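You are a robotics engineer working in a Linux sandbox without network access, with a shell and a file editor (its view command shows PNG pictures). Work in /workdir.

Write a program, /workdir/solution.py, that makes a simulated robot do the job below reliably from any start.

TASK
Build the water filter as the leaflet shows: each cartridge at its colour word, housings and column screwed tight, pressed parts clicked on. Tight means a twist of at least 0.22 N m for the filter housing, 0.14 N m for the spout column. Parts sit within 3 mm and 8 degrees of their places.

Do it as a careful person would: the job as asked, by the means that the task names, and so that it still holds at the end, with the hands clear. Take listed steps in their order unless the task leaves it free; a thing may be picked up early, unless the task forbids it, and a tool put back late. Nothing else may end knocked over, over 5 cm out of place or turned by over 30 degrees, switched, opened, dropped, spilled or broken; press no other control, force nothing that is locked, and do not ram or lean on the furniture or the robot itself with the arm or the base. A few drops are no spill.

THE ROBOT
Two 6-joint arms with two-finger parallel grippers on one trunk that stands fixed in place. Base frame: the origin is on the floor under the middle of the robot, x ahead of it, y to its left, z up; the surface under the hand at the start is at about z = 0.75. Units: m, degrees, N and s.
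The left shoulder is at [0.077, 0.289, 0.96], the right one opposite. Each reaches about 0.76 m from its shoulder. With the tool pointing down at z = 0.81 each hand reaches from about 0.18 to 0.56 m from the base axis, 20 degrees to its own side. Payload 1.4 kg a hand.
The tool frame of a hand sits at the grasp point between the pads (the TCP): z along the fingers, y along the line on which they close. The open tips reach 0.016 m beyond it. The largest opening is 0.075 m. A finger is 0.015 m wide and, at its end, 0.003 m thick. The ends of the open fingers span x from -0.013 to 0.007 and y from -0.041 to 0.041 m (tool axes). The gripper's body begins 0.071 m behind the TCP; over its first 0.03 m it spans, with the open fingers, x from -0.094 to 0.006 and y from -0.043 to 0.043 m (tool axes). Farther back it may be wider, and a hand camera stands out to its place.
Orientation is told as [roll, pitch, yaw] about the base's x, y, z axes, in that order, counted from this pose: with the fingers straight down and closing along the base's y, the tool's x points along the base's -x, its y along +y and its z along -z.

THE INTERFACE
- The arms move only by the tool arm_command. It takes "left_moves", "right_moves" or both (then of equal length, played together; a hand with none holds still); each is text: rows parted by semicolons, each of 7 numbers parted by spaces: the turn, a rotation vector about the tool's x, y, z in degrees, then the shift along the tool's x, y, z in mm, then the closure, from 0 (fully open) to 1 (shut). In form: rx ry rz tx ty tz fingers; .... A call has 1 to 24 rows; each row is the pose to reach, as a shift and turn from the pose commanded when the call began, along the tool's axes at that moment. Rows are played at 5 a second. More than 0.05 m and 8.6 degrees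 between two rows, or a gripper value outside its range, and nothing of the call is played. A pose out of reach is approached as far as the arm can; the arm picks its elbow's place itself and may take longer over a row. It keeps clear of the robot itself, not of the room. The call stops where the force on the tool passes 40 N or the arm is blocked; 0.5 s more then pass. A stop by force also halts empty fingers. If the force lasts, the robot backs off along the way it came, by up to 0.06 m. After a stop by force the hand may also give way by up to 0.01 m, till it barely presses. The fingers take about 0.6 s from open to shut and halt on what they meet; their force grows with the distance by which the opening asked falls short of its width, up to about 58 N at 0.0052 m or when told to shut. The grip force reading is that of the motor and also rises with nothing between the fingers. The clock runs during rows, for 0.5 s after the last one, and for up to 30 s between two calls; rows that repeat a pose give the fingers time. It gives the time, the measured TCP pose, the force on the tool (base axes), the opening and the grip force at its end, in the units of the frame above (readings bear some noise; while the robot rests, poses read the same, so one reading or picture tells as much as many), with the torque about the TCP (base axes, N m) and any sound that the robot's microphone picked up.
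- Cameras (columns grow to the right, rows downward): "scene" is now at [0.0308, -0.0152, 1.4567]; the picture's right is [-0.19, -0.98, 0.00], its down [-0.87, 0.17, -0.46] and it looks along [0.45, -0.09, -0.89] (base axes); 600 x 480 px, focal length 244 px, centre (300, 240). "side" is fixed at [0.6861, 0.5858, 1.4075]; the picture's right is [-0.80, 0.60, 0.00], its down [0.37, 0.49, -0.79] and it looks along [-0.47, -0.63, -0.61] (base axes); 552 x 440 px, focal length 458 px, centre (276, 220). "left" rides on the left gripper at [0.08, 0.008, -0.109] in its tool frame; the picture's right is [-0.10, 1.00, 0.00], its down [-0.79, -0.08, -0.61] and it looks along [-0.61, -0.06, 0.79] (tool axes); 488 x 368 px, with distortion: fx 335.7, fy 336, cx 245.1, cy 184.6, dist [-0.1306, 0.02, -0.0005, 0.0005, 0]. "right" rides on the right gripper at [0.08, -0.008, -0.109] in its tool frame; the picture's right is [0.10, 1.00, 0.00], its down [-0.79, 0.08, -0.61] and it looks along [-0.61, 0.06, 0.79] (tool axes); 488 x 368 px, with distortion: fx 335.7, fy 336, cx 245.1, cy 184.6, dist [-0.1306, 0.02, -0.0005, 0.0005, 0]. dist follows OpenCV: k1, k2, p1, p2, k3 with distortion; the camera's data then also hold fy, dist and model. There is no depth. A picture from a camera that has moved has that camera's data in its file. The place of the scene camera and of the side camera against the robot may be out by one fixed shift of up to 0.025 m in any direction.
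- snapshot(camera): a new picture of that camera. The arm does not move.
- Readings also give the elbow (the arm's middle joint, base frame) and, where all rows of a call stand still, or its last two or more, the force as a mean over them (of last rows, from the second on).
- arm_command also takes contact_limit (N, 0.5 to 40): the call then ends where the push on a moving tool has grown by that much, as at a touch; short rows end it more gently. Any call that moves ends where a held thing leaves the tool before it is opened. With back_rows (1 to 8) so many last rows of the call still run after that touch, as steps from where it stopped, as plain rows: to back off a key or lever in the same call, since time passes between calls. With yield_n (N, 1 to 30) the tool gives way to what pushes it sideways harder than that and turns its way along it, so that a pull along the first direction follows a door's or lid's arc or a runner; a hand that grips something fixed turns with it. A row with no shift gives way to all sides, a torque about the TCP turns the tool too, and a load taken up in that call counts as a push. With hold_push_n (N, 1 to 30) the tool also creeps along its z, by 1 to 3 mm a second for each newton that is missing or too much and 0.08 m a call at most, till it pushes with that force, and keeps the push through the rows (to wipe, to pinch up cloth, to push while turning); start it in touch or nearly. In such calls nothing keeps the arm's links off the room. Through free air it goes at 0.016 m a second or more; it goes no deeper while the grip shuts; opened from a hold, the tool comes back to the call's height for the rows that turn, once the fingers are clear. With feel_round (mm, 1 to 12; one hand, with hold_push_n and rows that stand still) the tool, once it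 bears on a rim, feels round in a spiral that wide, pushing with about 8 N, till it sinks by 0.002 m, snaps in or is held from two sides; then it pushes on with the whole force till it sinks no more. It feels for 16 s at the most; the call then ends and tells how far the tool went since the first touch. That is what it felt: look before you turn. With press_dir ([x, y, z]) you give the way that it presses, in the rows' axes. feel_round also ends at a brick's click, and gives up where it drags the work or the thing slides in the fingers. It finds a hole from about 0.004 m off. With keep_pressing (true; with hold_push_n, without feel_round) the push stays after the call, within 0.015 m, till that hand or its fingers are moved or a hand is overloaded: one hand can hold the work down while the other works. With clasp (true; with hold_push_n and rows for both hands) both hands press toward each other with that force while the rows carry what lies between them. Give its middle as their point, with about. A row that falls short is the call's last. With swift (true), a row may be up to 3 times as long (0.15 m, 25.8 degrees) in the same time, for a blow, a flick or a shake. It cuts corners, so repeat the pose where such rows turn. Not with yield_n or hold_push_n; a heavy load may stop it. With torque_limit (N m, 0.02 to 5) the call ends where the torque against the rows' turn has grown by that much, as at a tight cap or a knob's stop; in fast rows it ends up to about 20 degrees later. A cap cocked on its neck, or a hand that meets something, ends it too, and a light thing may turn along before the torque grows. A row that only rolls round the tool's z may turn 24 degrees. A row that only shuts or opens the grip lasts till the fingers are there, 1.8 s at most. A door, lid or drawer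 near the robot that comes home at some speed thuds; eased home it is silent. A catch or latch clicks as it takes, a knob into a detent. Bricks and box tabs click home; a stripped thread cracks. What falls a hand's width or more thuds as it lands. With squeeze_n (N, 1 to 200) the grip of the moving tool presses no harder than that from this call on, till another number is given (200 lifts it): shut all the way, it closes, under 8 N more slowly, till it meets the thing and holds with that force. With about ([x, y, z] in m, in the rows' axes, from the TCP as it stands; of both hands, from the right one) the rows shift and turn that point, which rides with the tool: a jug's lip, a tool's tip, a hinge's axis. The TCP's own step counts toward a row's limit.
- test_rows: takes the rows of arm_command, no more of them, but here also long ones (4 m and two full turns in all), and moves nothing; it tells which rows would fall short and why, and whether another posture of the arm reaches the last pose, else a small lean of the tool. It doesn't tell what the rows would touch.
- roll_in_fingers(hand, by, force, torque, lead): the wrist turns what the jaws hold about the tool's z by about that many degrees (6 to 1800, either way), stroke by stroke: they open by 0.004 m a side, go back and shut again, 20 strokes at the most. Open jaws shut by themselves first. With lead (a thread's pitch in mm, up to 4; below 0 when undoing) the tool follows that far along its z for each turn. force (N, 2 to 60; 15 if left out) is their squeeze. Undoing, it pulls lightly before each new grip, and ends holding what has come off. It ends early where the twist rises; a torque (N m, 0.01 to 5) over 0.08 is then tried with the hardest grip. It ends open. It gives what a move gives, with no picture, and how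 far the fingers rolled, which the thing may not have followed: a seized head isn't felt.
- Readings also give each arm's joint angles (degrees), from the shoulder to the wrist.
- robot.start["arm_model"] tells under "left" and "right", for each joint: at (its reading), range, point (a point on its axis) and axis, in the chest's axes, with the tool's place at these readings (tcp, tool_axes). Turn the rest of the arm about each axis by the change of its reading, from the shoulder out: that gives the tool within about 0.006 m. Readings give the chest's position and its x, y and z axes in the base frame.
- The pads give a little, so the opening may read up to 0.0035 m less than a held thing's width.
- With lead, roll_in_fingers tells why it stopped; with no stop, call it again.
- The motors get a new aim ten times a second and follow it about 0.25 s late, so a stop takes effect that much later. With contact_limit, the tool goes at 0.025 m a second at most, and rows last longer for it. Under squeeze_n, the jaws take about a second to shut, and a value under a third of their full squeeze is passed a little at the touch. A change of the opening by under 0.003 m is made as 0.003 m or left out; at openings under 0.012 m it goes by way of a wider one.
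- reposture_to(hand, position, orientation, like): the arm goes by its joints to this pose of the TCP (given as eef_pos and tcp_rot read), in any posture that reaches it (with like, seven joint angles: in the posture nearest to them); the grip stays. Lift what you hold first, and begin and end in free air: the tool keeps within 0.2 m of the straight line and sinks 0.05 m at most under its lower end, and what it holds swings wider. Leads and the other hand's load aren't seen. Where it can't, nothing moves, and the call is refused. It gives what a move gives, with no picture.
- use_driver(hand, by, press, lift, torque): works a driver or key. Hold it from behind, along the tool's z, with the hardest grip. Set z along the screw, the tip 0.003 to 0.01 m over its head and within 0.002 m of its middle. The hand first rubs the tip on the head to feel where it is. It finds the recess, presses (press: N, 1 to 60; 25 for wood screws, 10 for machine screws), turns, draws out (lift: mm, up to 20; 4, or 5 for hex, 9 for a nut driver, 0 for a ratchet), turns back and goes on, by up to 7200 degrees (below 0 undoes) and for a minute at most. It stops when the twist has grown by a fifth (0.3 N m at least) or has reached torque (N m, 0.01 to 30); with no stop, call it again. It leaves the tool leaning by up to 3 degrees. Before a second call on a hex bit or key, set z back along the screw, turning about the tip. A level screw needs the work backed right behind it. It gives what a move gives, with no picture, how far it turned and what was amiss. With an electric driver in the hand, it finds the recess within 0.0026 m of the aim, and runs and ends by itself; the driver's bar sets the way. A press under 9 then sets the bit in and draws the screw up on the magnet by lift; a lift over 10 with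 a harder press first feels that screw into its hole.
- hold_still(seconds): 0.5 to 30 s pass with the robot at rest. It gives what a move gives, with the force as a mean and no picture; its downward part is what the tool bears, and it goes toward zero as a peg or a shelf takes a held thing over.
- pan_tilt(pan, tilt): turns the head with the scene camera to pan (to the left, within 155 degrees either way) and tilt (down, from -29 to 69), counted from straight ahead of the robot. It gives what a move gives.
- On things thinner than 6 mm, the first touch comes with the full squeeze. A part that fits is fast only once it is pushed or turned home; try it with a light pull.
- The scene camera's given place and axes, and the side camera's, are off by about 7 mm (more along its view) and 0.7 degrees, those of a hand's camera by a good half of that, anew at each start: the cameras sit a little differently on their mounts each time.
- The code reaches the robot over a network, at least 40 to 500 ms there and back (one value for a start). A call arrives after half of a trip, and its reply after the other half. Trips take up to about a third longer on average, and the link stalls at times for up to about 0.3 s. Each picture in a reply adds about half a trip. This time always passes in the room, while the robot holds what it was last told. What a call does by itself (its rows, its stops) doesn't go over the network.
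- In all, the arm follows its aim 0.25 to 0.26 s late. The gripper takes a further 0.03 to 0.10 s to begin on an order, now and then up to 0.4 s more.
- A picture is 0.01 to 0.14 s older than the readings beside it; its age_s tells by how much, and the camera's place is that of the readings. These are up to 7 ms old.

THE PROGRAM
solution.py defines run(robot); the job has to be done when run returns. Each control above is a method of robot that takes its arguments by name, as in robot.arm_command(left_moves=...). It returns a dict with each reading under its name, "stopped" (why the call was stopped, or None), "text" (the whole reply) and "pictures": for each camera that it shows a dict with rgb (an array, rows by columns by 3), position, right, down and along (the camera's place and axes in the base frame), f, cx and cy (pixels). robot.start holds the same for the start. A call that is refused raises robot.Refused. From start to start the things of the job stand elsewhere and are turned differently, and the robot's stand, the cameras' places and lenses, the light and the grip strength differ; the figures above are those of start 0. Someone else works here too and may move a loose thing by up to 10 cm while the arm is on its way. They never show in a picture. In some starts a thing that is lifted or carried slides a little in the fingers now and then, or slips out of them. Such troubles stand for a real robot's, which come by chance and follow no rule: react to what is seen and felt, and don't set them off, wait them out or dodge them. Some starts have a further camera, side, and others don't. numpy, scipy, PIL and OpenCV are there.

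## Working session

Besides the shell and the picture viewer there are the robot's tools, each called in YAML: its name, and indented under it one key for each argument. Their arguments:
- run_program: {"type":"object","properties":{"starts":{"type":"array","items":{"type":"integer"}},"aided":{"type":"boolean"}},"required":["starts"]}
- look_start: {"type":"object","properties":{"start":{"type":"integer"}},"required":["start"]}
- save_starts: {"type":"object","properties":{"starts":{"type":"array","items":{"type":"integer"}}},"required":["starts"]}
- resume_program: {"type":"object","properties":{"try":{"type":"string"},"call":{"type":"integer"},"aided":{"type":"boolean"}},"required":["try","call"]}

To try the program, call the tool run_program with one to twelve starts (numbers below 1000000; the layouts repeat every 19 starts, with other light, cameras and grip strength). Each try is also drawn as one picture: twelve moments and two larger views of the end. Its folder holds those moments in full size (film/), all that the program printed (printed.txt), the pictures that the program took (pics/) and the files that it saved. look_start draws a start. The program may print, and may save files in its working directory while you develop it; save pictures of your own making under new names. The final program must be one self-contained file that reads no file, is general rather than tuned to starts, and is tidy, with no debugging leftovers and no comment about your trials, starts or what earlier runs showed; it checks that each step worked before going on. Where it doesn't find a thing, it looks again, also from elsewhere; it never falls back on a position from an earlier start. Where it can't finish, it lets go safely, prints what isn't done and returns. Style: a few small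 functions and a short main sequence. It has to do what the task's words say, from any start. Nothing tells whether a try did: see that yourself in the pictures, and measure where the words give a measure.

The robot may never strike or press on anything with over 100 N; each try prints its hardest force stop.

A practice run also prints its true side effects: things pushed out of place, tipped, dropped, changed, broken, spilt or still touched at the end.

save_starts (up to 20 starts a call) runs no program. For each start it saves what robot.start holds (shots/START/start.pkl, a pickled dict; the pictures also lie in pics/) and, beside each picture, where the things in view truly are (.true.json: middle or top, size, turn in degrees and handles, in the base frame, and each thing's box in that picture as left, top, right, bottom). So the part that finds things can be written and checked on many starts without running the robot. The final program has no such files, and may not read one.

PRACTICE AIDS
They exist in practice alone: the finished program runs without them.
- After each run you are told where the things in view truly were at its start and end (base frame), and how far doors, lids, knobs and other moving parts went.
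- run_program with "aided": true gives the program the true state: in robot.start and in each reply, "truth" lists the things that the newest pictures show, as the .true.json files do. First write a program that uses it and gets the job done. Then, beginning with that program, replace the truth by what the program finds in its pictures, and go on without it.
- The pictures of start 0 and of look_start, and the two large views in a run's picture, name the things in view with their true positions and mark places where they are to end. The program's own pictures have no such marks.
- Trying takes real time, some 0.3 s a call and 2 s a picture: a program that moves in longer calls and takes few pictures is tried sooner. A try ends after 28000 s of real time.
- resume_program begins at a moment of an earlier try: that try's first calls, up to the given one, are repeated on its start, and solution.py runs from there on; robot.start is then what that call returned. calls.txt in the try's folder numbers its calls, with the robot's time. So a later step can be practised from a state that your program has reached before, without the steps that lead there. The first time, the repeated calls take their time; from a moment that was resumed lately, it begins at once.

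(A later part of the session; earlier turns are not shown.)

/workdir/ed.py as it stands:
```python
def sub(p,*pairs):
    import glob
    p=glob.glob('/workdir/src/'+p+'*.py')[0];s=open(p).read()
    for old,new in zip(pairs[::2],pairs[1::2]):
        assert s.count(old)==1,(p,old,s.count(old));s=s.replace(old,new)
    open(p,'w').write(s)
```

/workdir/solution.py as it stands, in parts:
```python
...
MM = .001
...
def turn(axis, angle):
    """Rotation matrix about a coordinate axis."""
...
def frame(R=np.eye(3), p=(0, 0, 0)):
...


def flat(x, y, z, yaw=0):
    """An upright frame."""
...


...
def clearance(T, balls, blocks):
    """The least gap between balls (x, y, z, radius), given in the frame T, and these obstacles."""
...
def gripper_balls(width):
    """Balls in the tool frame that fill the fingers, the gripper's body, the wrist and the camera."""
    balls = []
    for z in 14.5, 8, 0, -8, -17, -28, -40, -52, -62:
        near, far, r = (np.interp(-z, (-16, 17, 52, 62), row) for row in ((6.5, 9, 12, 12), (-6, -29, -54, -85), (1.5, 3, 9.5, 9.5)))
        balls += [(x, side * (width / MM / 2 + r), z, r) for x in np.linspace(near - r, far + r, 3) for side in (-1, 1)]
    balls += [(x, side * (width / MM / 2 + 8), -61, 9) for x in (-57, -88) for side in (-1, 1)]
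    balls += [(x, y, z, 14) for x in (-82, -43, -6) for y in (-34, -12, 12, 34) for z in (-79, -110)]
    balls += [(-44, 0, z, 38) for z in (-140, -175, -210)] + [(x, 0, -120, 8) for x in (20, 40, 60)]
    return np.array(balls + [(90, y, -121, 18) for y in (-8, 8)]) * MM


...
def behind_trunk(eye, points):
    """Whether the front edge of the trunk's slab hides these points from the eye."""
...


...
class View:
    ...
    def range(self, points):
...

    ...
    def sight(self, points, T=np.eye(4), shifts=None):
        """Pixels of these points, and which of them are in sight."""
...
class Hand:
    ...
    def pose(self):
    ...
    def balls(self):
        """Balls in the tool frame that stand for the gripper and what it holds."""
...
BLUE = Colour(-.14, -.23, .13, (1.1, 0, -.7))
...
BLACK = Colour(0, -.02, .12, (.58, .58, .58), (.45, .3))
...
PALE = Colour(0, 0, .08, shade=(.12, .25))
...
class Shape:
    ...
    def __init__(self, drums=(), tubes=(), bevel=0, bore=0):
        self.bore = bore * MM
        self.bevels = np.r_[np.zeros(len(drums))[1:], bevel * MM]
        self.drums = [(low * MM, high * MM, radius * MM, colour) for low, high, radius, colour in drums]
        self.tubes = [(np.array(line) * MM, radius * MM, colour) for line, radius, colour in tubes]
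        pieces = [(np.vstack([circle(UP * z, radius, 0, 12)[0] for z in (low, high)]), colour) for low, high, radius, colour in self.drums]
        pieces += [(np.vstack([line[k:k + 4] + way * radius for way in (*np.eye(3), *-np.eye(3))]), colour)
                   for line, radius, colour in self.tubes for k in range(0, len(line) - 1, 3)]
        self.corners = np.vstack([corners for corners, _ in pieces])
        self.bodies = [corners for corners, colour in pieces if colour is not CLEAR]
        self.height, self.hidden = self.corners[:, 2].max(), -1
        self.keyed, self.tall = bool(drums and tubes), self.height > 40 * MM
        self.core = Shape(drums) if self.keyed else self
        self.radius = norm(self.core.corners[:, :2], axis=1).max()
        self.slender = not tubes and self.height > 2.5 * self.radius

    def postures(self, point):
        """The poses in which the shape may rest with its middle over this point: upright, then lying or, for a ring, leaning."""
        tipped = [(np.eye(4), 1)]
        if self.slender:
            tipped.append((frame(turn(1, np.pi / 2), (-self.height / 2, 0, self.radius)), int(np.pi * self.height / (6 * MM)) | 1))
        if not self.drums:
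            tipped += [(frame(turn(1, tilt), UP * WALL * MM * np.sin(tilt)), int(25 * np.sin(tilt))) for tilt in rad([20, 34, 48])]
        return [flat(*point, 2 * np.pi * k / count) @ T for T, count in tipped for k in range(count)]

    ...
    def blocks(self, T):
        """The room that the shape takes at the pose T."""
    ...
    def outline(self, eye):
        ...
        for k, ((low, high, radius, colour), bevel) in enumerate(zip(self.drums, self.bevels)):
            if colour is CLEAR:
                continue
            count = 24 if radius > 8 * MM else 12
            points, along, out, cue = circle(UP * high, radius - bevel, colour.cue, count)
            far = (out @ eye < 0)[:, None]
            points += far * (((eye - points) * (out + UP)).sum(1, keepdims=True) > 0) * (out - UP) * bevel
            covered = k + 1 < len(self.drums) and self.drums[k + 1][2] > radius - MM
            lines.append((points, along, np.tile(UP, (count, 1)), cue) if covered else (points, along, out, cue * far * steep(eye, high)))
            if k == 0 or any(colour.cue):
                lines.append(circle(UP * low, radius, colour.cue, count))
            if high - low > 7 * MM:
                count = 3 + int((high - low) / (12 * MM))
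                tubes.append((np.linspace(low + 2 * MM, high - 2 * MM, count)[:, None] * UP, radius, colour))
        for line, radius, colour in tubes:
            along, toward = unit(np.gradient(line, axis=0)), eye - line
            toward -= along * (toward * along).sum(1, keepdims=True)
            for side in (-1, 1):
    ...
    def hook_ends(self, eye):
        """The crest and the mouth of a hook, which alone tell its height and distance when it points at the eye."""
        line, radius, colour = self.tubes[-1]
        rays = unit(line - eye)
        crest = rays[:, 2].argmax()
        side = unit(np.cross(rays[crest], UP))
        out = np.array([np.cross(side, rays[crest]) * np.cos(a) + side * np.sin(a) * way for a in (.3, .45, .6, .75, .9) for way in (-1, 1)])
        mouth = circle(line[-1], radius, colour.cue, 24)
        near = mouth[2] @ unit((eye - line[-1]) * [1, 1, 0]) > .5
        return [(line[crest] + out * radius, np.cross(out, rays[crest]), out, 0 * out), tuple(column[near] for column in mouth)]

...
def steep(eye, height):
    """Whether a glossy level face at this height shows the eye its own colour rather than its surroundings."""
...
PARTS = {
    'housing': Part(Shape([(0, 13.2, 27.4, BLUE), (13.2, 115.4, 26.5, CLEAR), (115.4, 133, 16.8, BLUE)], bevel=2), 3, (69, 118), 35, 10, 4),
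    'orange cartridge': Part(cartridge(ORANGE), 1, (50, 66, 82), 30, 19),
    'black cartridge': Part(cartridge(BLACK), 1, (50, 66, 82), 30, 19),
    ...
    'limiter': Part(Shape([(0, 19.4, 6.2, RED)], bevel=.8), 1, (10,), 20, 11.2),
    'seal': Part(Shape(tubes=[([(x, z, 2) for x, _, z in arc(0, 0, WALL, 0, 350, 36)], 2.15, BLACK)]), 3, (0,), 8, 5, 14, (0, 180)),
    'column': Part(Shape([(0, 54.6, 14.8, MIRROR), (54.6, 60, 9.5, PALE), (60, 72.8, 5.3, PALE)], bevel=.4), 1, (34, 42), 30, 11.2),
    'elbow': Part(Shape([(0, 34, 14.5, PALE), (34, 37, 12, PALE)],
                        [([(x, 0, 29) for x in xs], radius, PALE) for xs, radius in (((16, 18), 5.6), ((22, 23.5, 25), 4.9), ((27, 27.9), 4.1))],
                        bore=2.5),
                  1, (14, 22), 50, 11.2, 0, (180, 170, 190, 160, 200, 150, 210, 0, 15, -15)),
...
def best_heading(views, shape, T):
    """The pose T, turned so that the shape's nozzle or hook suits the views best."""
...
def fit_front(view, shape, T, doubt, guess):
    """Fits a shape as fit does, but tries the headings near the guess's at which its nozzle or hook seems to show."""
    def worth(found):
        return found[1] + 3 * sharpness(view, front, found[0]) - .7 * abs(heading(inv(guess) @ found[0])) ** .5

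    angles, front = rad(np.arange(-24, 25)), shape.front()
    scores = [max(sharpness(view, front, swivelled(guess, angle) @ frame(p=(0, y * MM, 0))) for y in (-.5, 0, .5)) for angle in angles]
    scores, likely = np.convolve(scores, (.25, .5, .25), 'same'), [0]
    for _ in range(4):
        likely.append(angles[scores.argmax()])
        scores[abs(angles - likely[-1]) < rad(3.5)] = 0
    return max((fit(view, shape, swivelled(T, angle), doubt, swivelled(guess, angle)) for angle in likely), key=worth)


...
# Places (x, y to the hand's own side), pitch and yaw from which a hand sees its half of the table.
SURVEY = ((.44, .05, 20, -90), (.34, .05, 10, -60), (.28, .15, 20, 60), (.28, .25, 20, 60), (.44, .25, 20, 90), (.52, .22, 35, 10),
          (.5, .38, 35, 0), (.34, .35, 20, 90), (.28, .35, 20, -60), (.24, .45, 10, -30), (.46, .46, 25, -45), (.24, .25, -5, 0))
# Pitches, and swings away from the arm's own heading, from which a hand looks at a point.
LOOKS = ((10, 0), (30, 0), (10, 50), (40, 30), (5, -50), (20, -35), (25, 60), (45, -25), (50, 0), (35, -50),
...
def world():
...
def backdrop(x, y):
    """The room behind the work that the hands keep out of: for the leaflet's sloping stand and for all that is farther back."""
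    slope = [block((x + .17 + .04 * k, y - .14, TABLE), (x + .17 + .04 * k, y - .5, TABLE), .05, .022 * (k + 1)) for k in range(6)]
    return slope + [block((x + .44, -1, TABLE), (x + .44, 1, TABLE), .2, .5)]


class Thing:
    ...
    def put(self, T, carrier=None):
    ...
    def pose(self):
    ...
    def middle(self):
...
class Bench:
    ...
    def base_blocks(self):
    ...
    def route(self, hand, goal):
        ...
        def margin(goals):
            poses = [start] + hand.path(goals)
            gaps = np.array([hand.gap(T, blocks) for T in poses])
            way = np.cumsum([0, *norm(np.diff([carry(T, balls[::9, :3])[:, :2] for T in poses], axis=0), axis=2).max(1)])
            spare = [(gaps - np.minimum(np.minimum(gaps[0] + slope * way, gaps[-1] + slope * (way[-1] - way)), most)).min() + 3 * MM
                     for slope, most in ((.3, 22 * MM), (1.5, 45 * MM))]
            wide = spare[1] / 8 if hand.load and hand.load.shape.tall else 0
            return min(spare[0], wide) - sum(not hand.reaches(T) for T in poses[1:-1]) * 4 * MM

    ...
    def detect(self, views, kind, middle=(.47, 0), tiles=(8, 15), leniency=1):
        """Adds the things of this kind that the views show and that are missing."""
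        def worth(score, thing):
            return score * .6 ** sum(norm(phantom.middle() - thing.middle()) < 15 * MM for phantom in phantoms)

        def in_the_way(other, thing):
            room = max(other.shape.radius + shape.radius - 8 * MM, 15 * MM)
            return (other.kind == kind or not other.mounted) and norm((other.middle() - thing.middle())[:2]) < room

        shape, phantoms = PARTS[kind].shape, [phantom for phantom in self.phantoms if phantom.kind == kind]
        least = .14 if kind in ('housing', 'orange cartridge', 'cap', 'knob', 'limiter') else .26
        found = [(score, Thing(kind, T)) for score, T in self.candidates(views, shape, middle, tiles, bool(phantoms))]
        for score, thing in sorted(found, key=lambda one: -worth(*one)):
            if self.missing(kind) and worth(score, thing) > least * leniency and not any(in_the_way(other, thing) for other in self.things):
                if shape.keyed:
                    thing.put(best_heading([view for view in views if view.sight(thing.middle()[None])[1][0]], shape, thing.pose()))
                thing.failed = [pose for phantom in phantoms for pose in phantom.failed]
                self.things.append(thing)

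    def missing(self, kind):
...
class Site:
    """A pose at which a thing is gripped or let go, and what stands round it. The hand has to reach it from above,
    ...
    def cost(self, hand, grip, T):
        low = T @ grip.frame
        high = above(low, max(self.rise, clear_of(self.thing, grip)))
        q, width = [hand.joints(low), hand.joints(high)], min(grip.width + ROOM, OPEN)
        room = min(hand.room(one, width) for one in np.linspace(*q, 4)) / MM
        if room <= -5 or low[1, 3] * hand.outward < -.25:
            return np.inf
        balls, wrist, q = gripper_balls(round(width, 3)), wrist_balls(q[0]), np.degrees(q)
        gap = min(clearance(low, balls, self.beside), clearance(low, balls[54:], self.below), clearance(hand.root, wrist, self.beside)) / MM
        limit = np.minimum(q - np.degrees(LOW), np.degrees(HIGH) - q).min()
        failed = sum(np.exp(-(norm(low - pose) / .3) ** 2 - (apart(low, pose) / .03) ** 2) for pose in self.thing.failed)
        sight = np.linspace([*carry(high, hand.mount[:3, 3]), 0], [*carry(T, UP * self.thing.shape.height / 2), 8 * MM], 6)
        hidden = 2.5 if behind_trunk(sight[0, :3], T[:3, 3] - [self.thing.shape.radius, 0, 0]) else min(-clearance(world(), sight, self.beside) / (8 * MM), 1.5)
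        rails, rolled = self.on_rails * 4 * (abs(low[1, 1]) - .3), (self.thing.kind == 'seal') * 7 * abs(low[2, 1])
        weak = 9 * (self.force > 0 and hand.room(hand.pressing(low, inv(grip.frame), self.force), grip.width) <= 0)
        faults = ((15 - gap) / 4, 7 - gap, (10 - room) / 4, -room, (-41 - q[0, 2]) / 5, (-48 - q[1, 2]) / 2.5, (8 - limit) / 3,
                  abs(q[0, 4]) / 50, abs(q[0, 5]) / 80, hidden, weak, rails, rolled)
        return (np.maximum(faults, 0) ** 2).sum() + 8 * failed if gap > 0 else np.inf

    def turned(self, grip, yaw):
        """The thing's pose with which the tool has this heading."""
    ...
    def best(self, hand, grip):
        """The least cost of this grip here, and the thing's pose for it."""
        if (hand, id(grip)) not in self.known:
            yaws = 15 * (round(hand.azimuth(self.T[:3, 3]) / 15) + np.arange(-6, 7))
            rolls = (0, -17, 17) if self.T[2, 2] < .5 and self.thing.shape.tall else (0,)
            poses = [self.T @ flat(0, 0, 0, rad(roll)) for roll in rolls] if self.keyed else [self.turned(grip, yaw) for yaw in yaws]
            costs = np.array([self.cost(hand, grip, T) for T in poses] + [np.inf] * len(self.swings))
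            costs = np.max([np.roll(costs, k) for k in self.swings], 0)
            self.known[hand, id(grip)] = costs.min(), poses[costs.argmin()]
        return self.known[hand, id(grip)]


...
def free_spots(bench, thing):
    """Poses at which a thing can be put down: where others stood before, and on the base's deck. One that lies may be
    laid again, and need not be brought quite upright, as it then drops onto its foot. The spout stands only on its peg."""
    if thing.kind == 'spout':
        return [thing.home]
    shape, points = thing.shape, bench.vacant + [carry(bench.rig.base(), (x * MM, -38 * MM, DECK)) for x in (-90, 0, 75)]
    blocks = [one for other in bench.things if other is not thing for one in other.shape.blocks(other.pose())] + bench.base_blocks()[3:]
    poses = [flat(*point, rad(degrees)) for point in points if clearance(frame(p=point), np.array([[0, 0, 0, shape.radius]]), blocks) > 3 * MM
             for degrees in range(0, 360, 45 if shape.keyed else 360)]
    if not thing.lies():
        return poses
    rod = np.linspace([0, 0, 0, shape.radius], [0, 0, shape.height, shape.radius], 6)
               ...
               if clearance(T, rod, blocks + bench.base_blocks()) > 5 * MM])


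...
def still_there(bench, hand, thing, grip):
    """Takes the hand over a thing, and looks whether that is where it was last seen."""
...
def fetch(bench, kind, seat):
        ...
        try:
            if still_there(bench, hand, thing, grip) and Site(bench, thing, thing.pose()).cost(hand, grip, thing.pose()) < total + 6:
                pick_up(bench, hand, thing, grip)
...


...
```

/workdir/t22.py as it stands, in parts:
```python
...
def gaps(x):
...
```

```bash
cd /workdir && cp -r src src_v13 && cp solution.py before_wrap.py && cat > wrap.py <<'EOF'
from ed import sub
sub('a_', "near, far, r = (np.interp(-z, (-16, 17, 52, 62), row) for row in ((6.5, 9, 12, 12), (-6, -29, -54, -85), (1.5, 3, 9.5, 9.5)))",
 "near, far, r = (np.interp(-z, (-16, 17, 52, 62), row)\n                        for row in ((6.5, 9, 12, 12), (-6, -29, -54, -85), (1.5, 3, 9.5, 9.5)))")
sub('f_', "for z in (low, high)]), colour) for low, high, radius, colour in self.drums]",
 "for z in (low, high)]), colour)\n                  for low, high, radius, colour in self.drums]",
 "tipped.append((frame(turn(1, np.pi / 2), (-self.height / 2, 0, self.radius)), int(np.pi * self.height / (6 * MM)) | 1))",
 "tipped.append((frame(turn(1, np.pi / 2), (-self.height / 2, 0, self.radius)),\n                           int(np.pi * self.height / (6 * MM)) | 1))",
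 "int(25 * np.sin(tilt))) for tilt in rad([20, 34, 48])]", "int(25 * np.sin(tilt)))\n                       for tilt in rad([20, 34, 48])]",
 "cue) if covered else (points, along, out, cue * far * steep(eye, high)))", "cue) if covered\n                         else (points, along, out, cue * far * steep(eye, high)))",
 "side * np.sin(a) * way for a in (.3, .45, .6, .75, .9) for way in (-1, 1)])", "side * np.sin(a) * way\n                        for a in (.3, .45, .6, .75, .9) for way in (-1, 1)])",
 "(115.4, 133, 16.8, BLUE)], bevel=2), 3, (69, 118), 35, 10, 4),", "(115.4, 133, 16.8, BLUE)], bevel=2),\n                    3, (69, 118), 35, 10, 4),",
 "2.15, BLACK)]), 3, (0,), 8, 5, 14, (0, 180)),", "2.15, BLACK)]),\n                 3, (0,), 8, 5, 14, (0, 180)),",
 "(60, 72.8, 5.3, PALE)], bevel=.4), 1, (34, 42), 30, 11.2),", "(60, 72.8, 5.3, PALE)], bevel=.4),\n                   1, (34, 42), 30, 11.2),",
 "radius, PALE) for xs, radius in (((16, 18), 5.6), ((22, 23.5, 25), 4.9), ((27, 27.9), 4.1))],\n                        bore=2.5),",
 "radius, PALE)\n                         for xs, radius in (((16, 18), 5.6), ((22, 23.5, 25), 4.9), ((27, 27.9), 4.1))], bore=2.5),")
sub('g_', "for y in (-.5, 0, .5)) for angle in angles]", "for y in (-.5, 0, .5))\n              for angle in angles]")
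sub('h_', "(.44, .25, 20, 90), (.52, .22, 35, 10),\n          (.5, .38, 35, 0), (.34, .35, 20, 90), (.28, .35, 20, -60), (.24, .45, 10, -30), (.46, .46, 25, -45), (.24, .25, -5, 0))",
 "(.44, .25, 20, 90),\n          (.52, .22, 35, 10), (.5, .38, 35, 0), (.34, .35, 20, 90), (.28, .35, 20, -60), (.24, .45, 10, -30),\n          (.46, .46, 25, -45), (.24, .25, -5, 0))",
 ".05, .022 * (k + 1)) for k in range(6)]", ".05, .022 * (k + 1))\n             for k in range(6)]",
 "spare = [(gaps - np.minimum(np.minimum(gaps[0] + slope * way, gaps[-1] + slope * (way[-1] - way)), most)).min() + 3 * MM\n                     for slope",
 "spare = [(gaps - np.minimum(np.minimum(gaps[0] + slope * way, gaps[-1] + slope * (way[-1] - way)), most)).min()\n                     + 3 * MM for slope",
 "if self.missing(kind) and worth(score, thing) > least * leniency and not any(in_the_way(other, thing) for other in self.things):",
 "if (self.missing(kind) and worth(score, thing) > least * leniency\n                    and not any(in_the_way(other, thing) for other in self.things)):",
 "thing.put(best_heading([view for view in views if view.sight(thing.middle()[None])[1][0]], shape, thing.pose()))",
 "thing.put(best_heading([view for view in views if view.sight(thing.middle()[None])[1][0]],\n                                           shape, thing.pose()))")
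sub('i_', "clearance(low, balls[54:], self.below), clearance(hand.root, wrist, self.beside)) / MM", "clearance(low, balls[54:], self.below),\n                  clearance(hand.root, wrist, self.beside)) / MM",
 "hidden = 2.5 if behind_trunk(sight[0, :3], T[:3, 3] - [self.thing.shape.radius, 0, 0]) else min(-clearance(world(), sight, self.beside) / (8 * MM), 1.5)",
 "hidden = (2.5 if behind_trunk(sight[0, :3], T[:3, 3] - [self.thing.shape.radius, 0, 0])\n                  else min(-clearance(world(), sight, self.beside) / (8 * MM), 1.5))",
 "poses = [self.T @ flat(0, 0, 0, rad(roll)) for roll in rolls] if self.keyed else [self.turned(grip, yaw) for yaw in yaws]",
 "poses = ([self.T @ flat(0, 0, 0, rad(roll)) for roll in rolls] if self.keyed\n                     else [self.turned(grip, yaw) for yaw in yaws])",
 "blocks = [one for other in bench.things if other is not thing for one in other.shape.blocks(other.pose())] + bench.base_blocks()[3:]",
 "blocks = ([one for other in bench.things if other is not thing for one in other.shape.blocks(other.pose())]\n              + bench.base_blocks()[3:])",
 "for point in points if clearance(frame(p=point), np.array([[0, 0, 0, shape.radius]]), blocks) > 3 * MM", "for point in points\n             if clearance(frame(p=point), np.array([[0, 0, 0, shape.radius]]), blocks) > 3 * MM")
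sub('j_', "if still_there(bench, hand, thing, grip) and Site(bench, thing, thing.pose()).cost(hand, grip, thing.pose()) < total + 6:",
 "if (still_there(bench, hand, thing, grip)\n                    and Site(bench, thing, thing.pose()).cost(hand, grip, thing.pose()) < total + 6):")
EOF
python3 wrap.py && python3 final.py && python3 -c "
import ast
print(ast.dump(ast.parse(open('solution.py').read()))==ast.dump(ast.parse(open('before_wrap.py').read())))" && cp solution.py final_v4.py
```

```text
undefined set()
unused global set()
2090 lines; over 130: 0 max 130
True
```

run_program:
  starts: [324,325,326,327,328,329,330,331,332,333,334,335]
  aided: false

```text
start 324: the program ran to its end; ended at 1878 s after 861 calls; force stops 0; side effects: none; picture: runs/040_start324/film.png
truly, at the start (base frame, m): filter base middle [0.55, -0.14, 0.776], turned -90.0 degrees; housing seal middle [0.59, -0.348, 0.763], turned -91.0 degrees; sediment cartridge middle [0.49, 0.153, 0.808], turned -88.0 degrees; cartridge cap middle [0.392, 0.239, 0.761], turned -88.0 degrees; housing seal middle [0.664, -0.197, 0.752], turned 16.0 degrees; carbon cartridge middle [0.493, 0.063, 0.808], turned -88.0 degrees; cartridge cap middle [0.395, 0.149, 0.761], turned -88.0 degrees; housing seal middle [0.586, -0.528, 0.763], turned -91.0 degrees; mineral cartridge middle [0.486, 0.243, 0.808], turned -88.0 degrees; cartridge cap middle [0.398, 0.059, 0.761], turned -88.0 degrees; inlet strainer middle [0.391, -0.334, 0.764], turned -91.0 degrees; flow limiter middle [0.486, -0.336, 0.764], turned -91.0 degrees; filter housing middle [0.609, 0.269, 0.82], turned -164.0 degrees; filter housing middle [0.59, 0.157, 0.82], turned -88.0 degrees; filter housing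 middle [0.593, 0.067, 0.82], turned -88.0 degrees; inlet elbow middle [0.397, -0.399, 0.772], turned -91.0 degrees
truly, at the end (base frame, m): filter base middle [0.541, -0.141, 0.776], turned -93.0 degrees; housing seal middle [0.559, -0.223, 0.782], turned -20.0 degrees; sediment cartridge middle [0.568, -0.06, 0.834], turned -106.0 degrees; cartridge cap middle [0.567, -0.06, 0.887], turned -123.0 degrees; housing seal middle [0.563, -0.143, 0.782], turned -4.0 degrees; carbon cartridge middle [0.563, -0.142, 0.834], turned -134.0 degrees; cartridge cap middle [0.563, -0.142, 0.887], turned -118.0 degrees; housing seal middle [0.569, -0.06, 0.782], turned -10.0 degrees; mineral cartridge middle [0.559, -0.224, 0.834], turned -134.0 degrees; cartridge cap middle [0.56, -0.225, 0.887], turned -133.0 degrees; inlet strainer middle [0.502, -0.097, 0.79], turned -62.0 degrees; flow limiter middle [0.497, -0.18, 0.79], turned -92.0 degrees; filter housing middle [0.568, -0.06, 0.851], turned 171.0 degrees; filter housing middle [0.564, -0.142, 0.851], turned -111.0 degrees; filter housing middle [0.559, -0.224, 0.851], turned -98.0 degrees; inlet elbow middle [0.495, -0.097, 0.799], turned -93.0 degrees

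start 325: the program ran to its end; ended at 1819 s after 773 calls; force stops 0; side effects: none; picture: runs/040_start325/film.png
truly, at the start (base frame, m): filter base middle [0.5, -0.14, 0.776], turned -90.0 degrees; housing seal middle [0.555, -0.345, 0.763], turned -90.0 degrees; sediment cartridge middle [0.45, 0.155, 0.808], turned -90.0 degrees; cartridge cap middle [0.355, 0.245, 0.761], turned -90.0 degrees; housing seal middle [0.555, -0.435, 0.763], turned -90.0 degrees; carbon cartridge middle [0.45, 0.065, 0.808], turned -90.0 degrees; cartridge cap middle [0.355, 0.155, 0.761], turned -90.0 degrees; housing seal middle [0.545, -0.55, 0.761], turned -75.0 degrees; mineral cartridge middle [0.45, 0.245, 0.808], turned -90.0 degrees; cartridge cap middle [0.355, 0.065, 0.761], turned -90.0 degrees; inlet strainer middle [0.355, -0.335, 0.764], turned -90.0 degrees; flow limiter middle [0.45, -0.335, 0.764], turned -90.0 degrees; filter housing middle [0.527, 0.238, 0.82], turned -117.0 degrees; filter housing middle [0.658, 0.18, 0.816], turned 36.0 degrees; filter housing middle [0.55, 0.065, 0.82], turned -90.0 degrees; inlet elbow middle [0.363, -0.4, 0.772], turned -90.0 degrees
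truly, at the end (base frame, m): filter base middle [0.489, -0.139, 0.776], turned -88.0 degrees; housing seal middle [0.514, -0.221, 0.782], turned -10.0 degrees; sediment cartridge middle [0.509, -0.056, 0.834], turned -123.0 degrees; cartridge cap middle [0.509, -0.057, 0.887], turned -125.0 degrees; housing seal middle [0.511, -0.139, 0.782], turned 3.0 degrees; carbon cartridge middle [0.513, -0.139, 0.834], turned -120.0 degrees; cartridge cap middle [0.513, -0.139, 0.887], turned -135.0 degrees; housing seal middle [0.51, -0.057, 0.782], turned 17.0 degrees; mineral cartridge middle [0.515, -0.221, 0.834], turned -120.0 degrees; cartridge cap middle [0.515, -0.221, 0.887], turned -120.0 degrees; inlet strainer middle [0.448, -0.099, 0.79], turned -60.0 degrees; flow limiter middle [0.449, -0.182, 0.79], turned -46.0 degrees; filter housing middle [0.51, -0.056, 0.851], turned -127.0 degrees; filter housing middle [0.512, -0.138, 0.851], turned -4.0 degrees; filter housing middle [0.514, -0.22, 0.851], turned -99.0 degrees; inlet elbow middle [0.44, -0.099, 0.799], turned -89.0 degrees

start 326: the program ran to its end; ended at 1460 s after 680 calls; force stops 0; side effects: none; picture: runs/040_start326/film.png
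truly, at the start (base frame, m): filter base middle [0.45, -0.09, 0.776], turned -90.0 degrees; housing seal middle [0.505, -0.295, 0.763], turned -90.0 degrees; sediment cartridge middle [0.4, 0.254, 0.808], turned 175.0 degrees; cartridge cap middle [0.328, 0.313, 0.761], turned -94.0 degrees; housing seal middle [0.505, -0.385, 0.763], turned -90.0 degrees; carbon cartridge middle [0.41, 0.126, 0.808], turned -94.0 degrees; cartridge cap middle [0.322, 0.223, 0.761], turned -94.0 degrees; housing seal middle [0.518, -0.474, 0.763], turned -113.0 degrees; mineral cartridge middle [0.423, 0.306, 0.808], turned -94.0 degrees; cartridge cap middle [0.315, 0.133, 0.761], turned -94.0 degrees; inlet strainer middle [0.305, -0.285, 0.764], turned -90.0 degrees; flow limiter middle [0.4, -0.285, 0.764], turned -90.0 degrees; filter housing middle [0.523, 0.299, 0.82], turned -94.0 degrees; filter housing middle [0.516, 0.209, 0.82], turned -94.0 degrees; filter housing middle [0.51, 0.119, 0.82], turned -94.0 degrees; inlet elbow middle [0.313, -0.35, 0.772], turned -90.0 degrees
truly, at the end (base frame, m): filter base middle [0.447, -0.087, 0.776], turned -89.0 degrees; housing seal middle [0.471, -0.168, 0.782], turned -132.0 degrees; sediment cartridge middle [0.469, -0.004, 0.834], turned 162.0 degrees; cartridge cap middle [0.468, -0.004, 0.887], turned -123.0 degrees; housing seal middle [0.47, -0.087, 0.782], turned 16.0 degrees; carbon cartridge middle [0.471, -0.086, 0.834], turned -131.0 degrees; cartridge cap middle [0.471, -0.086, 0.887], turned -131.0 degrees; housing seal middle [0.47, -0.005, 0.782], turned -6.0 degrees; mineral cartridge middle [0.472, -0.169, 0.834], turned -64.0 degrees; cartridge cap middle [0.472, -0.169, 0.887], turned -142.0 degrees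; filter housing middle [0.469, -0.004, 0.851], turned -123.0 degrees; filter housing middle [0.47, -0.086, 0.851], turned -103.0 degrees; filter housing middle [0.471, -0.168, 0.851], turned -103.0 degrees; inlet elbow middle [0.399, -0.046, 0.799], turned -90.0 degrees; spout column middle [0.407, -0.128, 0.817], turned -88.0 degrees; swivel spout middle [0.378, -0.129, 0.885], turned -89.0 degrees

start 327: the program ran to its end; ended at 1469 s after 683 calls; force stops 0; side effects: none; picture: runs/040_start327/film.png
truly, at the start (base frame, m): filter base middle [0.45, -0.04, 0.776], turned -90.0 degrees; housing seal middle [0.505, -0.245, 0.763], turned -90.0 degrees; sediment cartridge middle [0.39, 0.289, 0.808], turned -13.0 degrees; cartridge cap middle [0.305, 0.345, 0.761], turned -90.0 degrees; housing seal middle [0.505, -0.335, 0.763], turned -90.0 degrees; carbon cartridge middle [0.4, 0.165, 0.808], turned -90.0 degrees; cartridge cap middle [0.305, 0.255, 0.761], turned -90.0 degrees; housing seal middle [0.505, -0.425, 0.763], turned -90.0 degrees; mineral cartridge middle [0.4, 0.345, 0.808], turned -90.0 degrees; cartridge cap middle [0.305, 0.165, 0.761], turned -90.0 degrees; inlet strainer middle [0.305, -0.235, 0.764], turned -90.0 degrees; flow limiter middle [0.4, -0.235, 0.764], turned -90.0 degrees; filter housing middle [0.623, 0.341, 0.816], turned 94.0 degrees; filter housing middle [0.5, 0.255, 0.82], turned -90.0 degrees; filter housing middle [0.5, 0.165, 0.82], turned -90.0 degrees; inlet elbow middle [0.313, -0.3, 0.772], turned -90.0 degrees
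truly, at the end (base frame, m): filter base middle [0.443, -0.04, 0.776], turned -87.0 degrees; housing seal middle [0.469, -0.121, 0.782], turned -128.0 degrees; sediment cartridge middle [0.462, 0.043, 0.834], turned -42.0 degrees; cartridge cap middle [0.461, 0.043, 0.887], turned -153.0 degrees; housing seal middle [0.466, -0.039, 0.782], turned 19.0 degrees; carbon cartridge middle [0.466, -0.04, 0.834], turned -121.0 degrees; cartridge cap middle [0.466, -0.04, 0.887], turned -90.0 degrees; housing seal middle [0.462, 0.042, 0.782], turned 20.0 degrees; mineral cartridge middle [0.47, -0.121, 0.834], turned -76.0 degrees; cartridge cap middle [0.47, -0.121, 0.887], turned -135.0 degrees; inlet strainer middle [0.4, -0.001, 0.79], turned -60.0 degrees; flow limiter middle [0.404, -0.083, 0.79], turned -74.0 degrees; filter housing middle [0.462, 0.043, 0.851], turned 77.0 degrees; filter housing middle [0.466, -0.039, 0.851], turned -130.0 degrees; filter housing middle [0.469, -0.121, 0.851], turned -99.0 degrees; inlet elbow middle [0.393, -0.001, 0.799], turned -87.0 degrees

start 328: the program ran to its end; ended at 2410 s after 1113 calls; force stops 0; side effects: none; picture: runs/040_start328/film.png
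truly, at the start (base frame, m): filter base middle [0.387, -0.032, 0.776], turned 3.0 degrees; housing seal middle [0.378, -0.204, 0.76], turned 30.0 degrees; sediment cartridge middle [0.3, 0.303, 0.808], turned -93.0 degrees; cartridge cap middle [0.21, 0.398, 0.761], turned -93.0 degrees; housing seal middle [0.405, -0.285, 0.763], turned -90.0 degrees; carbon cartridge middle [0.296, 0.213, 0.808], turned -93.0 degrees; cartridge cap middle [0.205, 0.308, 0.761], turned -93.0 degrees; housing seal middle [0.405, -0.375, 0.763], turned -90.0 degrees; mineral cartridge middle [0.305, 0.393, 0.808], turned -93.0 degrees; cartridge cap middle [0.201, 0.218, 0.761], turned -93.0 degrees; inlet strainer middle [0.205, -0.185, 0.764], turned -90.0 degrees; flow limiter middle [0.3, -0.185, 0.764], turned -90.0 degrees; filter housing middle [0.428, 0.479, 0.816], turned -66.0 degrees; filter housing middle [0.4, 0.298, 0.82], turned -93.0 degrees; filter housing middle [0.395, 0.208, 0.82], turned -93.0 degrees; inlet elbow middle [0.213, -0.25, 0.772], turned -90.0 degrees
truly, at the end (base frame, m): filter base middle [0.373, -0.016, 0.776], turned 5.0 degrees; housing seal middle [0.289, -0.001, 0.782], turned 15.0 degrees; sediment cartridge middle [0.289, 0.0, 0.834], turned -107.0 degrees; cartridge cap middle [0.453, 0.013, 0.887], turned 133.0 degrees; housing seal middle [0.371, 0.007, 0.782], turned -123.0 degrees; carbon cartridge middle [0.37, 0.007, 0.834], turned -107.0 degrees; cartridge cap middle [0.37, 0.007, 0.887], turned 102.0 degrees; housing seal middle [0.452, 0.013, 0.782], turned 16.0 degrees; mineral cartridge middle [0.453, 0.014, 0.834], turned -138.0 degrees; cartridge cap middle [0.288, -0.001, 0.887], turned -33.0 degrees; flow limiter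 middle [0.417, -0.054, 0.79], turned -145.0 degrees; filter housing middle [0.453, 0.014, 0.851], turned -124.0 degrees; filter housing middle [0.371, 0.007, 0.851], turned -107.0 degrees; filter housing middle [0.289, -0.001, 0.851], turned -142.0 degrees; inlet elbow middle [0.336, -0.068, 0.799], turned 5.0 degrees; spout column middle [0.418, -0.054, 0.817], turned 5.0 degrees

start 329: the program ran to its end; ended at 1776 s after 751 calls; force stops 0; side effects: none; picture: runs/040_start329/film.png
truly, at the start (base frame, m): filter base middle [0.45, -0.19, 0.776], turned -90.0 degrees; housing seal middle [0.463, -0.371, 0.76], turned 65.0 degrees; sediment cartridge middle [0.4, 0.105, 0.808], turned -90.0 degrees; cartridge cap middle [0.305, 0.195, 0.761], turned -90.0 degrees; housing seal middle [0.489, -0.484, 0.763], turned -90.0 degrees; carbon cartridge middle [0.4, 0.015, 0.808], turned -90.0 degrees; cartridge cap middle [0.305, 0.105, 0.761], turned -90.0 degrees; housing seal middle [0.489, -0.596, 0.763], turned 170.0 degrees; mineral cartridge middle [0.4, 0.195, 0.808], turned -90.0 degrees; cartridge cap middle [0.305, 0.015, 0.761], turned -90.0 degrees; inlet strainer middle [0.289, -0.385, 0.764], turned -90.0 degrees; flow limiter middle [0.384, -0.384, 0.764], turned -90.0 degrees; filter housing middle [0.489, 0.184, 0.82], turned -179.0 degrees; filter housing middle [0.617, 0.101, 0.816], turned -116.0 degrees; filter housing middle [0.5, 0.015, 0.82], turned -90.0 degrees; inlet elbow middle [0.297, -0.45, 0.772], turned -90.0 degrees
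truly, at the end (base frame, m): filter base middle [0.448, -0.191, 0.776], turned -91.0 degrees; housing seal middle [0.469, -0.274, 0.782], turned 147.0 degrees; sediment cartridge middle [0.471, -0.109, 0.834], turned -121.0 degrees; cartridge cap middle [0.471, -0.109, 0.887], turned -123.0 degrees; housing seal middle [0.471, -0.191, 0.782], turned 1.0 degrees; carbon cartridge middle [0.47, -0.191, 0.834], turned -120.0 degrees; cartridge cap middle [0.47, -0.192, 0.887], turned -135.0 degrees; housing seal middle [0.471, -0.11, 0.782], turned -83.0 degrees; mineral cartridge middle [0.47, -0.273, 0.834], turned -120.0 degrees; cartridge cap middle [0.47, -0.273, 0.887], turned -135.0 degrees; inlet strainer middle [0.407, -0.149, 0.79], turned -1.0 degrees; flow limiter middle [0.406, -0.231, 0.79], turned -75.0 degrees; filter housing middle [0.471, -0.192, 0.851], turned 157.0 degrees; filter housing middle [0.472, -0.11, 0.851], turned -141.0 degrees; filter housing middle [0.47, -0.274, 0.851], turned -99.0 degrees; inlet elbow middle [0.4, -0.15, 0.799], turned -89.0 degrees

start 330: the program ran to its end; ended at 1805 s after 753 calls; force stops 0; side effects: none; picture: runs/040_start330/film.png
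truly, at the start (base frame, m): filter base middle [0.552, -0.147, 0.776], turned -89.0 degrees; housing seal middle [0.623, -0.35, 0.762], turned 33.0 degrees; sediment cartridge middle [0.492, 0.163, 0.808], turned -95.0 degrees; cartridge cap middle [0.406, 0.262, 0.761], turned -95.0 degrees; housing seal middle [0.605, -0.435, 0.763], turned -90.0 degrees; carbon cartridge middle [0.484, 0.074, 0.808], turned -95.0 degrees; cartridge cap middle [0.398, 0.172, 0.761], turned -95.0 degrees; housing seal middle [0.645, -0.523, 0.764], turned 17.0 degrees; mineral cartridge middle [0.501, 0.253, 0.808], turned -95.0 degrees; cartridge cap middle [0.389, 0.083, 0.761], turned -95.0 degrees; inlet strainer middle [0.405, -0.335, 0.764], turned -90.0 degrees; flow limiter middle [0.5, -0.335, 0.764], turned -90.0 degrees; filter housing middle [0.712, 0.237, 0.816], turned 32.0 degrees; filter housing middle [0.592, 0.222, 0.82], turned -106.0 degrees; filter housing middle [0.583, 0.064, 0.82], turned -95.0 degrees; inlet elbow middle [0.413, -0.4, 0.772], turned -90.0 degrees
truly, at the end (base frame, m): filter base middle [0.549, -0.147, 0.776], turned -90.0 degrees; housing seal middle [0.572, -0.148, 0.782], turned 112.0 degrees; sediment cartridge middle [0.571, -0.065, 0.834], turned -126.0 degrees; cartridge cap middle [0.572, -0.065, 0.887], turned -127.0 degrees; housing seal middle [0.572, -0.229, 0.782], turned 3.0 degrees; carbon cartridge middle [0.573, -0.147, 0.834], turned -129.0 degrees; cartridge cap middle [0.573, -0.147, 0.887], turned -143.0 degrees; housing seal middle [0.571, -0.065, 0.782], turned 64.0 degrees; mineral cartridge middle [0.573, -0.23, 0.834], turned -125.0 degrees; cartridge cap middle [0.573, -0.23, 0.887], turned -125.0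 degrees; filter housing middle [0.572, -0.065, 0.851], turned 9.0 degrees; filter housing middle [0.572, -0.147, 0.851], turned 173.0 degrees; filter housing middle [0.573, -0.229, 0.851], turned -104.0 degrees; inlet elbow middle [0.501, -0.106, 0.799], turned -89.0 degrees; spout column middle [0.509, -0.188, 0.817], turned -45.0 degrees; swivel spout middle [0.479, -0.188, 0.885], turned -90.0 degrees

start 331: the program ran to its end; ended at 1434 s after 702 calls; force stops 0; side effects: none; picture: runs/040_start331/film.png
truly, at the start (base frame, m): filter base middle [0.511, -0.094, 0.776], turned -87.0 degrees; housing seal middle [0.589, -0.303, 0.764], turned 47.0 degrees; sediment cartridge middle [0.417, 0.236, 0.808], turned 179.0 degrees; cartridge cap middle [0.355, 0.295, 0.761], turned -90.0 degrees; housing seal middle [0.555, -0.385, 0.763], turned -90.0 degrees; carbon cartridge middle [0.45, 0.115, 0.808], turned -90.0 degrees; cartridge cap middle [0.355, 0.205, 0.761], turned -90.0 degrees; housing seal middle [0.572, -0.488, 0.76], turned -30.0 degrees; mineral cartridge middle [0.45, 0.295, 0.808], turned -90.0 degrees; cartridge cap middle [0.355, 0.115, 0.761], turned -90.0 degrees; inlet strainer middle [0.355, -0.285, 0.764], turned -90.0 degrees; flow limiter middle [0.45, -0.285, 0.764], turned -90.0 degrees; filter housing middle [0.529, 0.266, 0.82], turned 20.0 degrees; filter housing middle [0.675, 0.263, 0.816], turned 15.0 degrees; filter housing middle [0.55, 0.115, 0.82], turned -90.0 degrees; inlet elbow middle [0.363, -0.35, 0.772], turned -90.0 degrees
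truly, at the end (base frame, m): filter base middle [0.503, -0.095, 0.776], turned -88.0 degrees; housing seal middle [0.528, -0.176, 0.782], turned 137.0 degrees; sediment cartridge middle [0.523, -0.012, 0.834], turned 164.0 degrees; cartridge cap middle [0.523, -0.012, 0.887], turned -121.0 degrees; housing seal middle [0.525, -0.095, 0.782], turned 7.0 degrees; carbon cartridge middle [0.525, -0.095, 0.834], turned -120.0 degrees; cartridge cap middle [0.526, -0.095, 0.887], turned -120.0 degrees; housing seal middle [0.523, -0.013, 0.782], turned 68.0 degrees; mineral cartridge middle [0.529, -0.177, 0.834], turned -105.0 degrees; cartridge cap middle [0.529, -0.176, 0.887], turned -135.0 degrees; filter housing middle [0.526, -0.094, 0.851], turned -6.0 degrees; filter housing middle [0.523, -0.012, 0.851], turned -10.0 degrees; filter housing middle [0.528, -0.176, 0.851], turned -115.0 degrees; inlet elbow middle [0.454, -0.055, 0.799], turned -88.0 degrees; spout column middle [0.463, -0.137, 0.817], turned -45.0 degrees; swivel spout middle [0.434, -0.138, 0.885], turned -89.0 degrees

start 332: the program ran to its end; ended at 1710 s after 676 calls; force stops 0; side effects: none; picture: runs/040_start332/film.png
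truly, at the start (base frame, m): filter base middle [0.5, 0.01, 0.776], turned -90.0 degrees; housing seal middle [0.509, -0.184, 0.76], turned -116.0 degrees; sediment cartridge middle [0.442, 0.338, 0.808], turned 11.0 degrees; cartridge cap middle [0.355, 0.395, 0.761], turned -90.0 degrees; housing seal middle [0.555, -0.285, 0.763], turned -90.0 degrees; carbon cartridge middle [0.45, 0.215, 0.808], turned -90.0 degrees; cartridge cap middle [0.355, 0.305, 0.761], turned -90.0 degrees; housing seal middle [0.583, -0.379, 0.764], turned 36.0 degrees; mineral cartridge middle [0.45, 0.395, 0.808], turned -90.0 degrees; cartridge cap middle [0.355, 0.215, 0.761], turned -90.0 degrees; inlet strainer middle [0.355, -0.185, 0.764], turned -90.0 degrees; flow limiter middle [0.45, -0.185, 0.764], turned -90.0 degrees; filter housing middle [0.703, 0.366, 0.816], turned 115.0 degrees; filter housing middle [0.55, 0.305, 0.82], turned -90.0 degrees; filter housing middle [0.55, 0.215, 0.82], turned -90.0 degrees; inlet elbow middle [0.363, -0.25, 0.772], turned -90.0 degrees
truly, at the end (base frame, m): filter base middle [0.491, 0.012, 0.776], turned -88.0 degrees; housing seal middle [0.516, -0.069, 0.782], turned -176.0 degrees; sediment cartridge middle [0.511, 0.094, 0.834], turned -19.0 degrees; cartridge cap middle [0.511, 0.094, 0.887], turned -120.0 degrees; housing seal middle [0.514, 0.012, 0.782], turned 2.0 degrees; carbon cartridge middle [0.513, 0.013, 0.834], turned -108.0 degrees; cartridge cap middle [0.514, 0.012, 0.887], turned -120.0 degrees; housing seal middle [0.511, 0.094, 0.782], turned 132.0 degrees; mineral cartridge middle [0.517, -0.069, 0.834], turned -91.0 degrees; cartridge cap middle [0.518, -0.069, 0.887], turned -120.0 degrees;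 inlet strainer middle [0.449, 0.051, 0.79], turned -60.0 degrees; flow limiter middle [0.451, -0.031, 0.79], turned -59.0 degrees; filter housing middle [0.511, 0.095, 0.851], turned 105.0 degrees; filter housing middle [0.514, 0.013, 0.851], turned -129.0 degrees; filter housing middle [0.517, -0.069, 0.851], turned -99.0 degrees; inlet elbow middle [0.441, 0.051, 0.799], turned -88.0 degrees

start 333: the program ran to its end; ended at 1608 s after 766 calls; force stops 0; side effects: none; picture: runs/040_start333/film.png
truly, at the start (base frame, m): filter base middle [0.45, -0.14, 0.776], turned -90.0 degrees; housing seal middle [0.541, -0.323, 0.764], turned 19.0 degrees; sediment cartridge middle [0.378, 0.169, 0.808], turned -96.0 degrees; cartridge cap middle [0.292, 0.268, 0.761], turned -96.0 degrees; housing seal middle [0.513, -0.413, 0.76], turned 96.0 degrees; carbon cartridge middle [0.368, 0.08, 0.808], turned -96.0 degrees; cartridge cap middle [0.283, 0.179, 0.761], turned -96.0 degrees; housing seal middle [0.542, -0.528, 0.764], turned 15.0 degrees; mineral cartridge middle [0.387, 0.259, 0.808], turned -96.0 degrees; cartridge cap middle [0.274, 0.089, 0.761], turned -96.0 degrees; inlet strainer middle [0.303, -0.341, 0.764], turned -87.0 degrees; flow limiter middle [0.398, -0.337, 0.764], turned -87.0 degrees; filter housing middle [0.605, 0.211, 0.816], turned -11.0 degrees; filter housing middle [0.477, 0.159, 0.82], turned -96.0 degrees; filter housing middle [0.468, 0.07, 0.82], turned -96.0 degrees; inlet elbow middle [0.314, -0.405, 0.772], turned -87.0 degrees
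truly, at the end (base frame, m): filter base middle [0.444, -0.139, 0.776], turned -87.0 degrees; housing seal middle [0.471, -0.22, 0.782], turned 94.0 degrees; sediment cartridge middle [0.462, -0.057, 0.834], turned -111.0 degrees; cartridge cap middle [0.462, -0.057, 0.887], turned -81.0 degrees; housing seal middle [0.466, -0.138, 0.782], turned 176.0 degrees; carbon cartridge middle [0.466, -0.137, 0.834], turned -125.0 degrees; cartridge cap middle [0.466, -0.137, 0.887], turned -140.0 degrees; housing seal middle [0.462, -0.056, 0.782], turned 125.0 degrees; mineral cartridge middle [0.47, -0.22, 0.834], turned -141.0 degrees; cartridge cap middle [0.471, -0.22, 0.887], turned -141.0 degrees; inlet strainer middle [0.401, -0.1, 0.79], turned -2.0 degrees; flow limiter middle [0.405, -0.183, 0.79], turned -30.0 degrees; filter housing middle [0.462, -0.056, 0.851], turned -21.0 degrees; filter housing middle [0.467, -0.138, 0.851], turned -149.0 degrees; filter housing middle [0.471, -0.22, 0.851], turned -119.0 degrees; inlet elbow middle [0.393, -0.101, 0.799], turned -86.0 degrees

start 334: the program ran to its end; ended at 1630 s after 734 calls; force stops 0; side effects: none; picture: runs/040_start334/film.png
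truly, at the start (base frame, m): filter base middle [0.35, -0.04, 0.776], turned -90.0 degrees; housing seal middle [0.425, -0.246, 0.764], turned -168.0 degrees; sediment cartridge middle [0.268, 0.252, 0.808], turned -91.0 degrees; cartridge cap middle [0.175, 0.344, 0.761], turned -91.0 degrees; housing seal middle [0.405, -0.335, 0.763], turned -90.0 degrees; carbon cartridge middle [0.266, 0.162, 0.808], turned -91.0 degrees; cartridge cap middle [0.173, 0.255, 0.761], turned -91.0 degrees; housing seal middle [0.438, -0.418, 0.764], turned 46.0 degrees; mineral cartridge middle [0.27, 0.342, 0.808], turned -91.0 degrees; cartridge cap middle [0.171, 0.165, 0.761], turned -91.0 degrees; inlet strainer middle [0.205, -0.235, 0.764], turned -90.0 degrees; flow limiter middle [0.3, -0.235, 0.764], turned -90.0 degrees; filter housing middle [0.487, 0.331, 0.816], turned -117.0 degrees; filter housing middle [0.368, 0.25, 0.82], turned -91.0 degrees; filter housing middle [0.366, 0.16, 0.82], turned -91.0 degrees; inlet elbow middle [0.213, -0.3, 0.772], turned -90.0 degrees
truly, at the end (base frame, m): filter base middle [0.34, -0.044, 0.776], turned -91.0 degrees; housing seal middle [0.361, -0.126, 0.782], turned 148.0 degrees; sediment cartridge middle [0.365, 0.038, 0.834], turned -107.0 degrees; cartridge cap middle [0.363, -0.043, 0.887], turned -46.0 degrees; housing seal middle [0.363, -0.045, 0.782], turned 22.0 degrees; carbon cartridge middle [0.363, -0.044, 0.834], turned -107.0 degrees; cartridge cap middle [0.365, 0.038, 0.887], turned -33.0 degrees; housing seal middle [0.365, 0.038, 0.782], turned 170.0 degrees; mineral cartridge middle [0.362, -0.126, 0.834], turned 178.0 degrees; cartridge cap middle [0.362, -0.125, 0.887], turned -46.0 degrees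; inlet strainer middle [0.3, -0.002, 0.79], turned 30.0 degrees; flow limiter middle [0.299, -0.083, 0.79], turned -92.0 degrees; filter housing middle [0.365, 0.038, 0.851], turned -158.0 degrees; filter housing middle [0.363, -0.044, 0.851], turned -140.0 degrees; filter housing middle [0.362, -0.126, 0.851], turned -116.0 degrees; inlet elbow middle [0.293, -0.002, 0.799], turned -91.0 degrees

start 335: the program ran to its end; ended at 1535 s after 695 calls; force stops 0; side effects: none; picture: runs/040_start335/film.png
truly, at the start (base frame, m): filter base middle [0.455, -0.044, 0.776], turned -90.0 degrees; housing seal middle [0.461, -0.219, 0.761], turned 163.0 degrees; sediment cartridge middle [0.424, 0.25, 0.808], turned -90.0 degrees; cartridge cap middle [0.329, 0.34, 0.761], turned -90.0 degrees; housing seal middle [0.521, -0.334, 0.763], turned 119.0 degrees; carbon cartridge middle [0.425, 0.16, 0.808], turned -90.0 degrees; cartridge cap middle [0.329, 0.25, 0.761], turned -90.0 degrees; housing seal middle [0.48, -0.428, 0.762], turned -9.0 degrees; mineral cartridge middle [0.424, 0.34, 0.808], turned -90.0 degrees; cartridge cap middle [0.33, 0.16, 0.761], turned -90.0 degrees; inlet strainer middle [0.305, -0.235, 0.764], turned -90.0 degrees; flow limiter middle [0.4, -0.235, 0.764], turned -90.0 degrees; filter housing middle [0.461, 0.484, 0.816], turned 84.0 degrees; filter housing middle [0.524, 0.251, 0.82], turned -90.0 degrees; filter housing middle [0.525, 0.161, 0.82], turned -90.0 degrees; inlet elbow middle [0.313, -0.3, 0.772], turned -90.0 degrees
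truly, at the end (base frame, m): filter base middle [0.454, -0.044, 0.776], turned -90.0 degrees; housing seal middle [0.476, -0.126, 0.782], turned 115.0 degrees; sediment cartridge middle [0.477, 0.038, 0.834], turned -105.0 degrees; cartridge cap middle [0.477, 0.037, 0.887], turned -120.0 degrees; housing seal middle [0.477, -0.043, 0.782], turned -139.0 degrees; carbon cartridge middle [0.476, -0.043, 0.834], turned -105.0 degrees; cartridge cap middle [0.476, -0.044, 0.887], turned -120.0 degrees; housing seal middle [0.476, 0.038, 0.782], turned 116.0 degrees; mineral cartridge middle [0.478, -0.126, 0.834], turned -136.0 degrees; cartridge cap middle [0.477, -0.126, 0.887], turned -135.0 degrees; inlet strainer middle [0.413, -0.003, 0.79], turned -43.0 degrees; flow limiter middle [0.412, -0.085, 0.79], turned -70.0 degrees; filter housing middle [0.477, 0.038, 0.851], turned 30.0 degrees; filter housing middle [0.477, -0.044, 0.851], turned -101.0 degrees; filter housing middle [0.477, -0.126, 0.851], turned -84.0 degrees; inlet elbow middle [0.406, -0.003, 0.799], turned -89.0 degrees
```

```bash
cd /workdir; for d in runs/040_start*; do echo "$d: $(cat $d/printed.txt | tr '\n' ' ' | cut -c1-300)"; done; cat ends.py; python3 ends.py 040; ls runs/040_start324 runs/040_start324/film
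```

```text
runs/040_start324: 
runs/040_start325: 
runs/040_start326: 
runs/040_start327: 
runs/040_start328: 
runs/040_start329: 
runs/040_start330: 
runs/040_start331: 
runs/040_start332: 
runs/040_start333: 
runs/040_start334: 
runs/040_start335: 
import sys,glob,json,numpy as np,cv2
from PIL import Image
from vis import tile
ims=[]
for d in sorted(glob.glob(f'runs/{sys.argv[1]}_*')):
    f=sorted(glob.glob(d+'/pics/*.png'))[-1];im=np.array(Image.open(f).convert('RGB'))[::-1,::-1]
    im=np.ascontiguousarray(np.clip(im*(210/np.percentile(im,97)),0,255).astype(np.uint8));cv2.putText(im,d[-3:],(4,18),0,.6,(255,255,0),2);ims.append(im)
tile(ims,'v/a.png',4)
runs/040_start324:
calls.txt
film
film.png
pics
printed.txt
solution.py

runs/040_start324/film:
00_0s.png
01_57s.png
02_101s.png
03_175s.png
04_284s.png
05_449s.png
06_618s.png
07_898s.png
08_1054s.png
09_1299s.png
10_1523s.png
11_1878s.png
```

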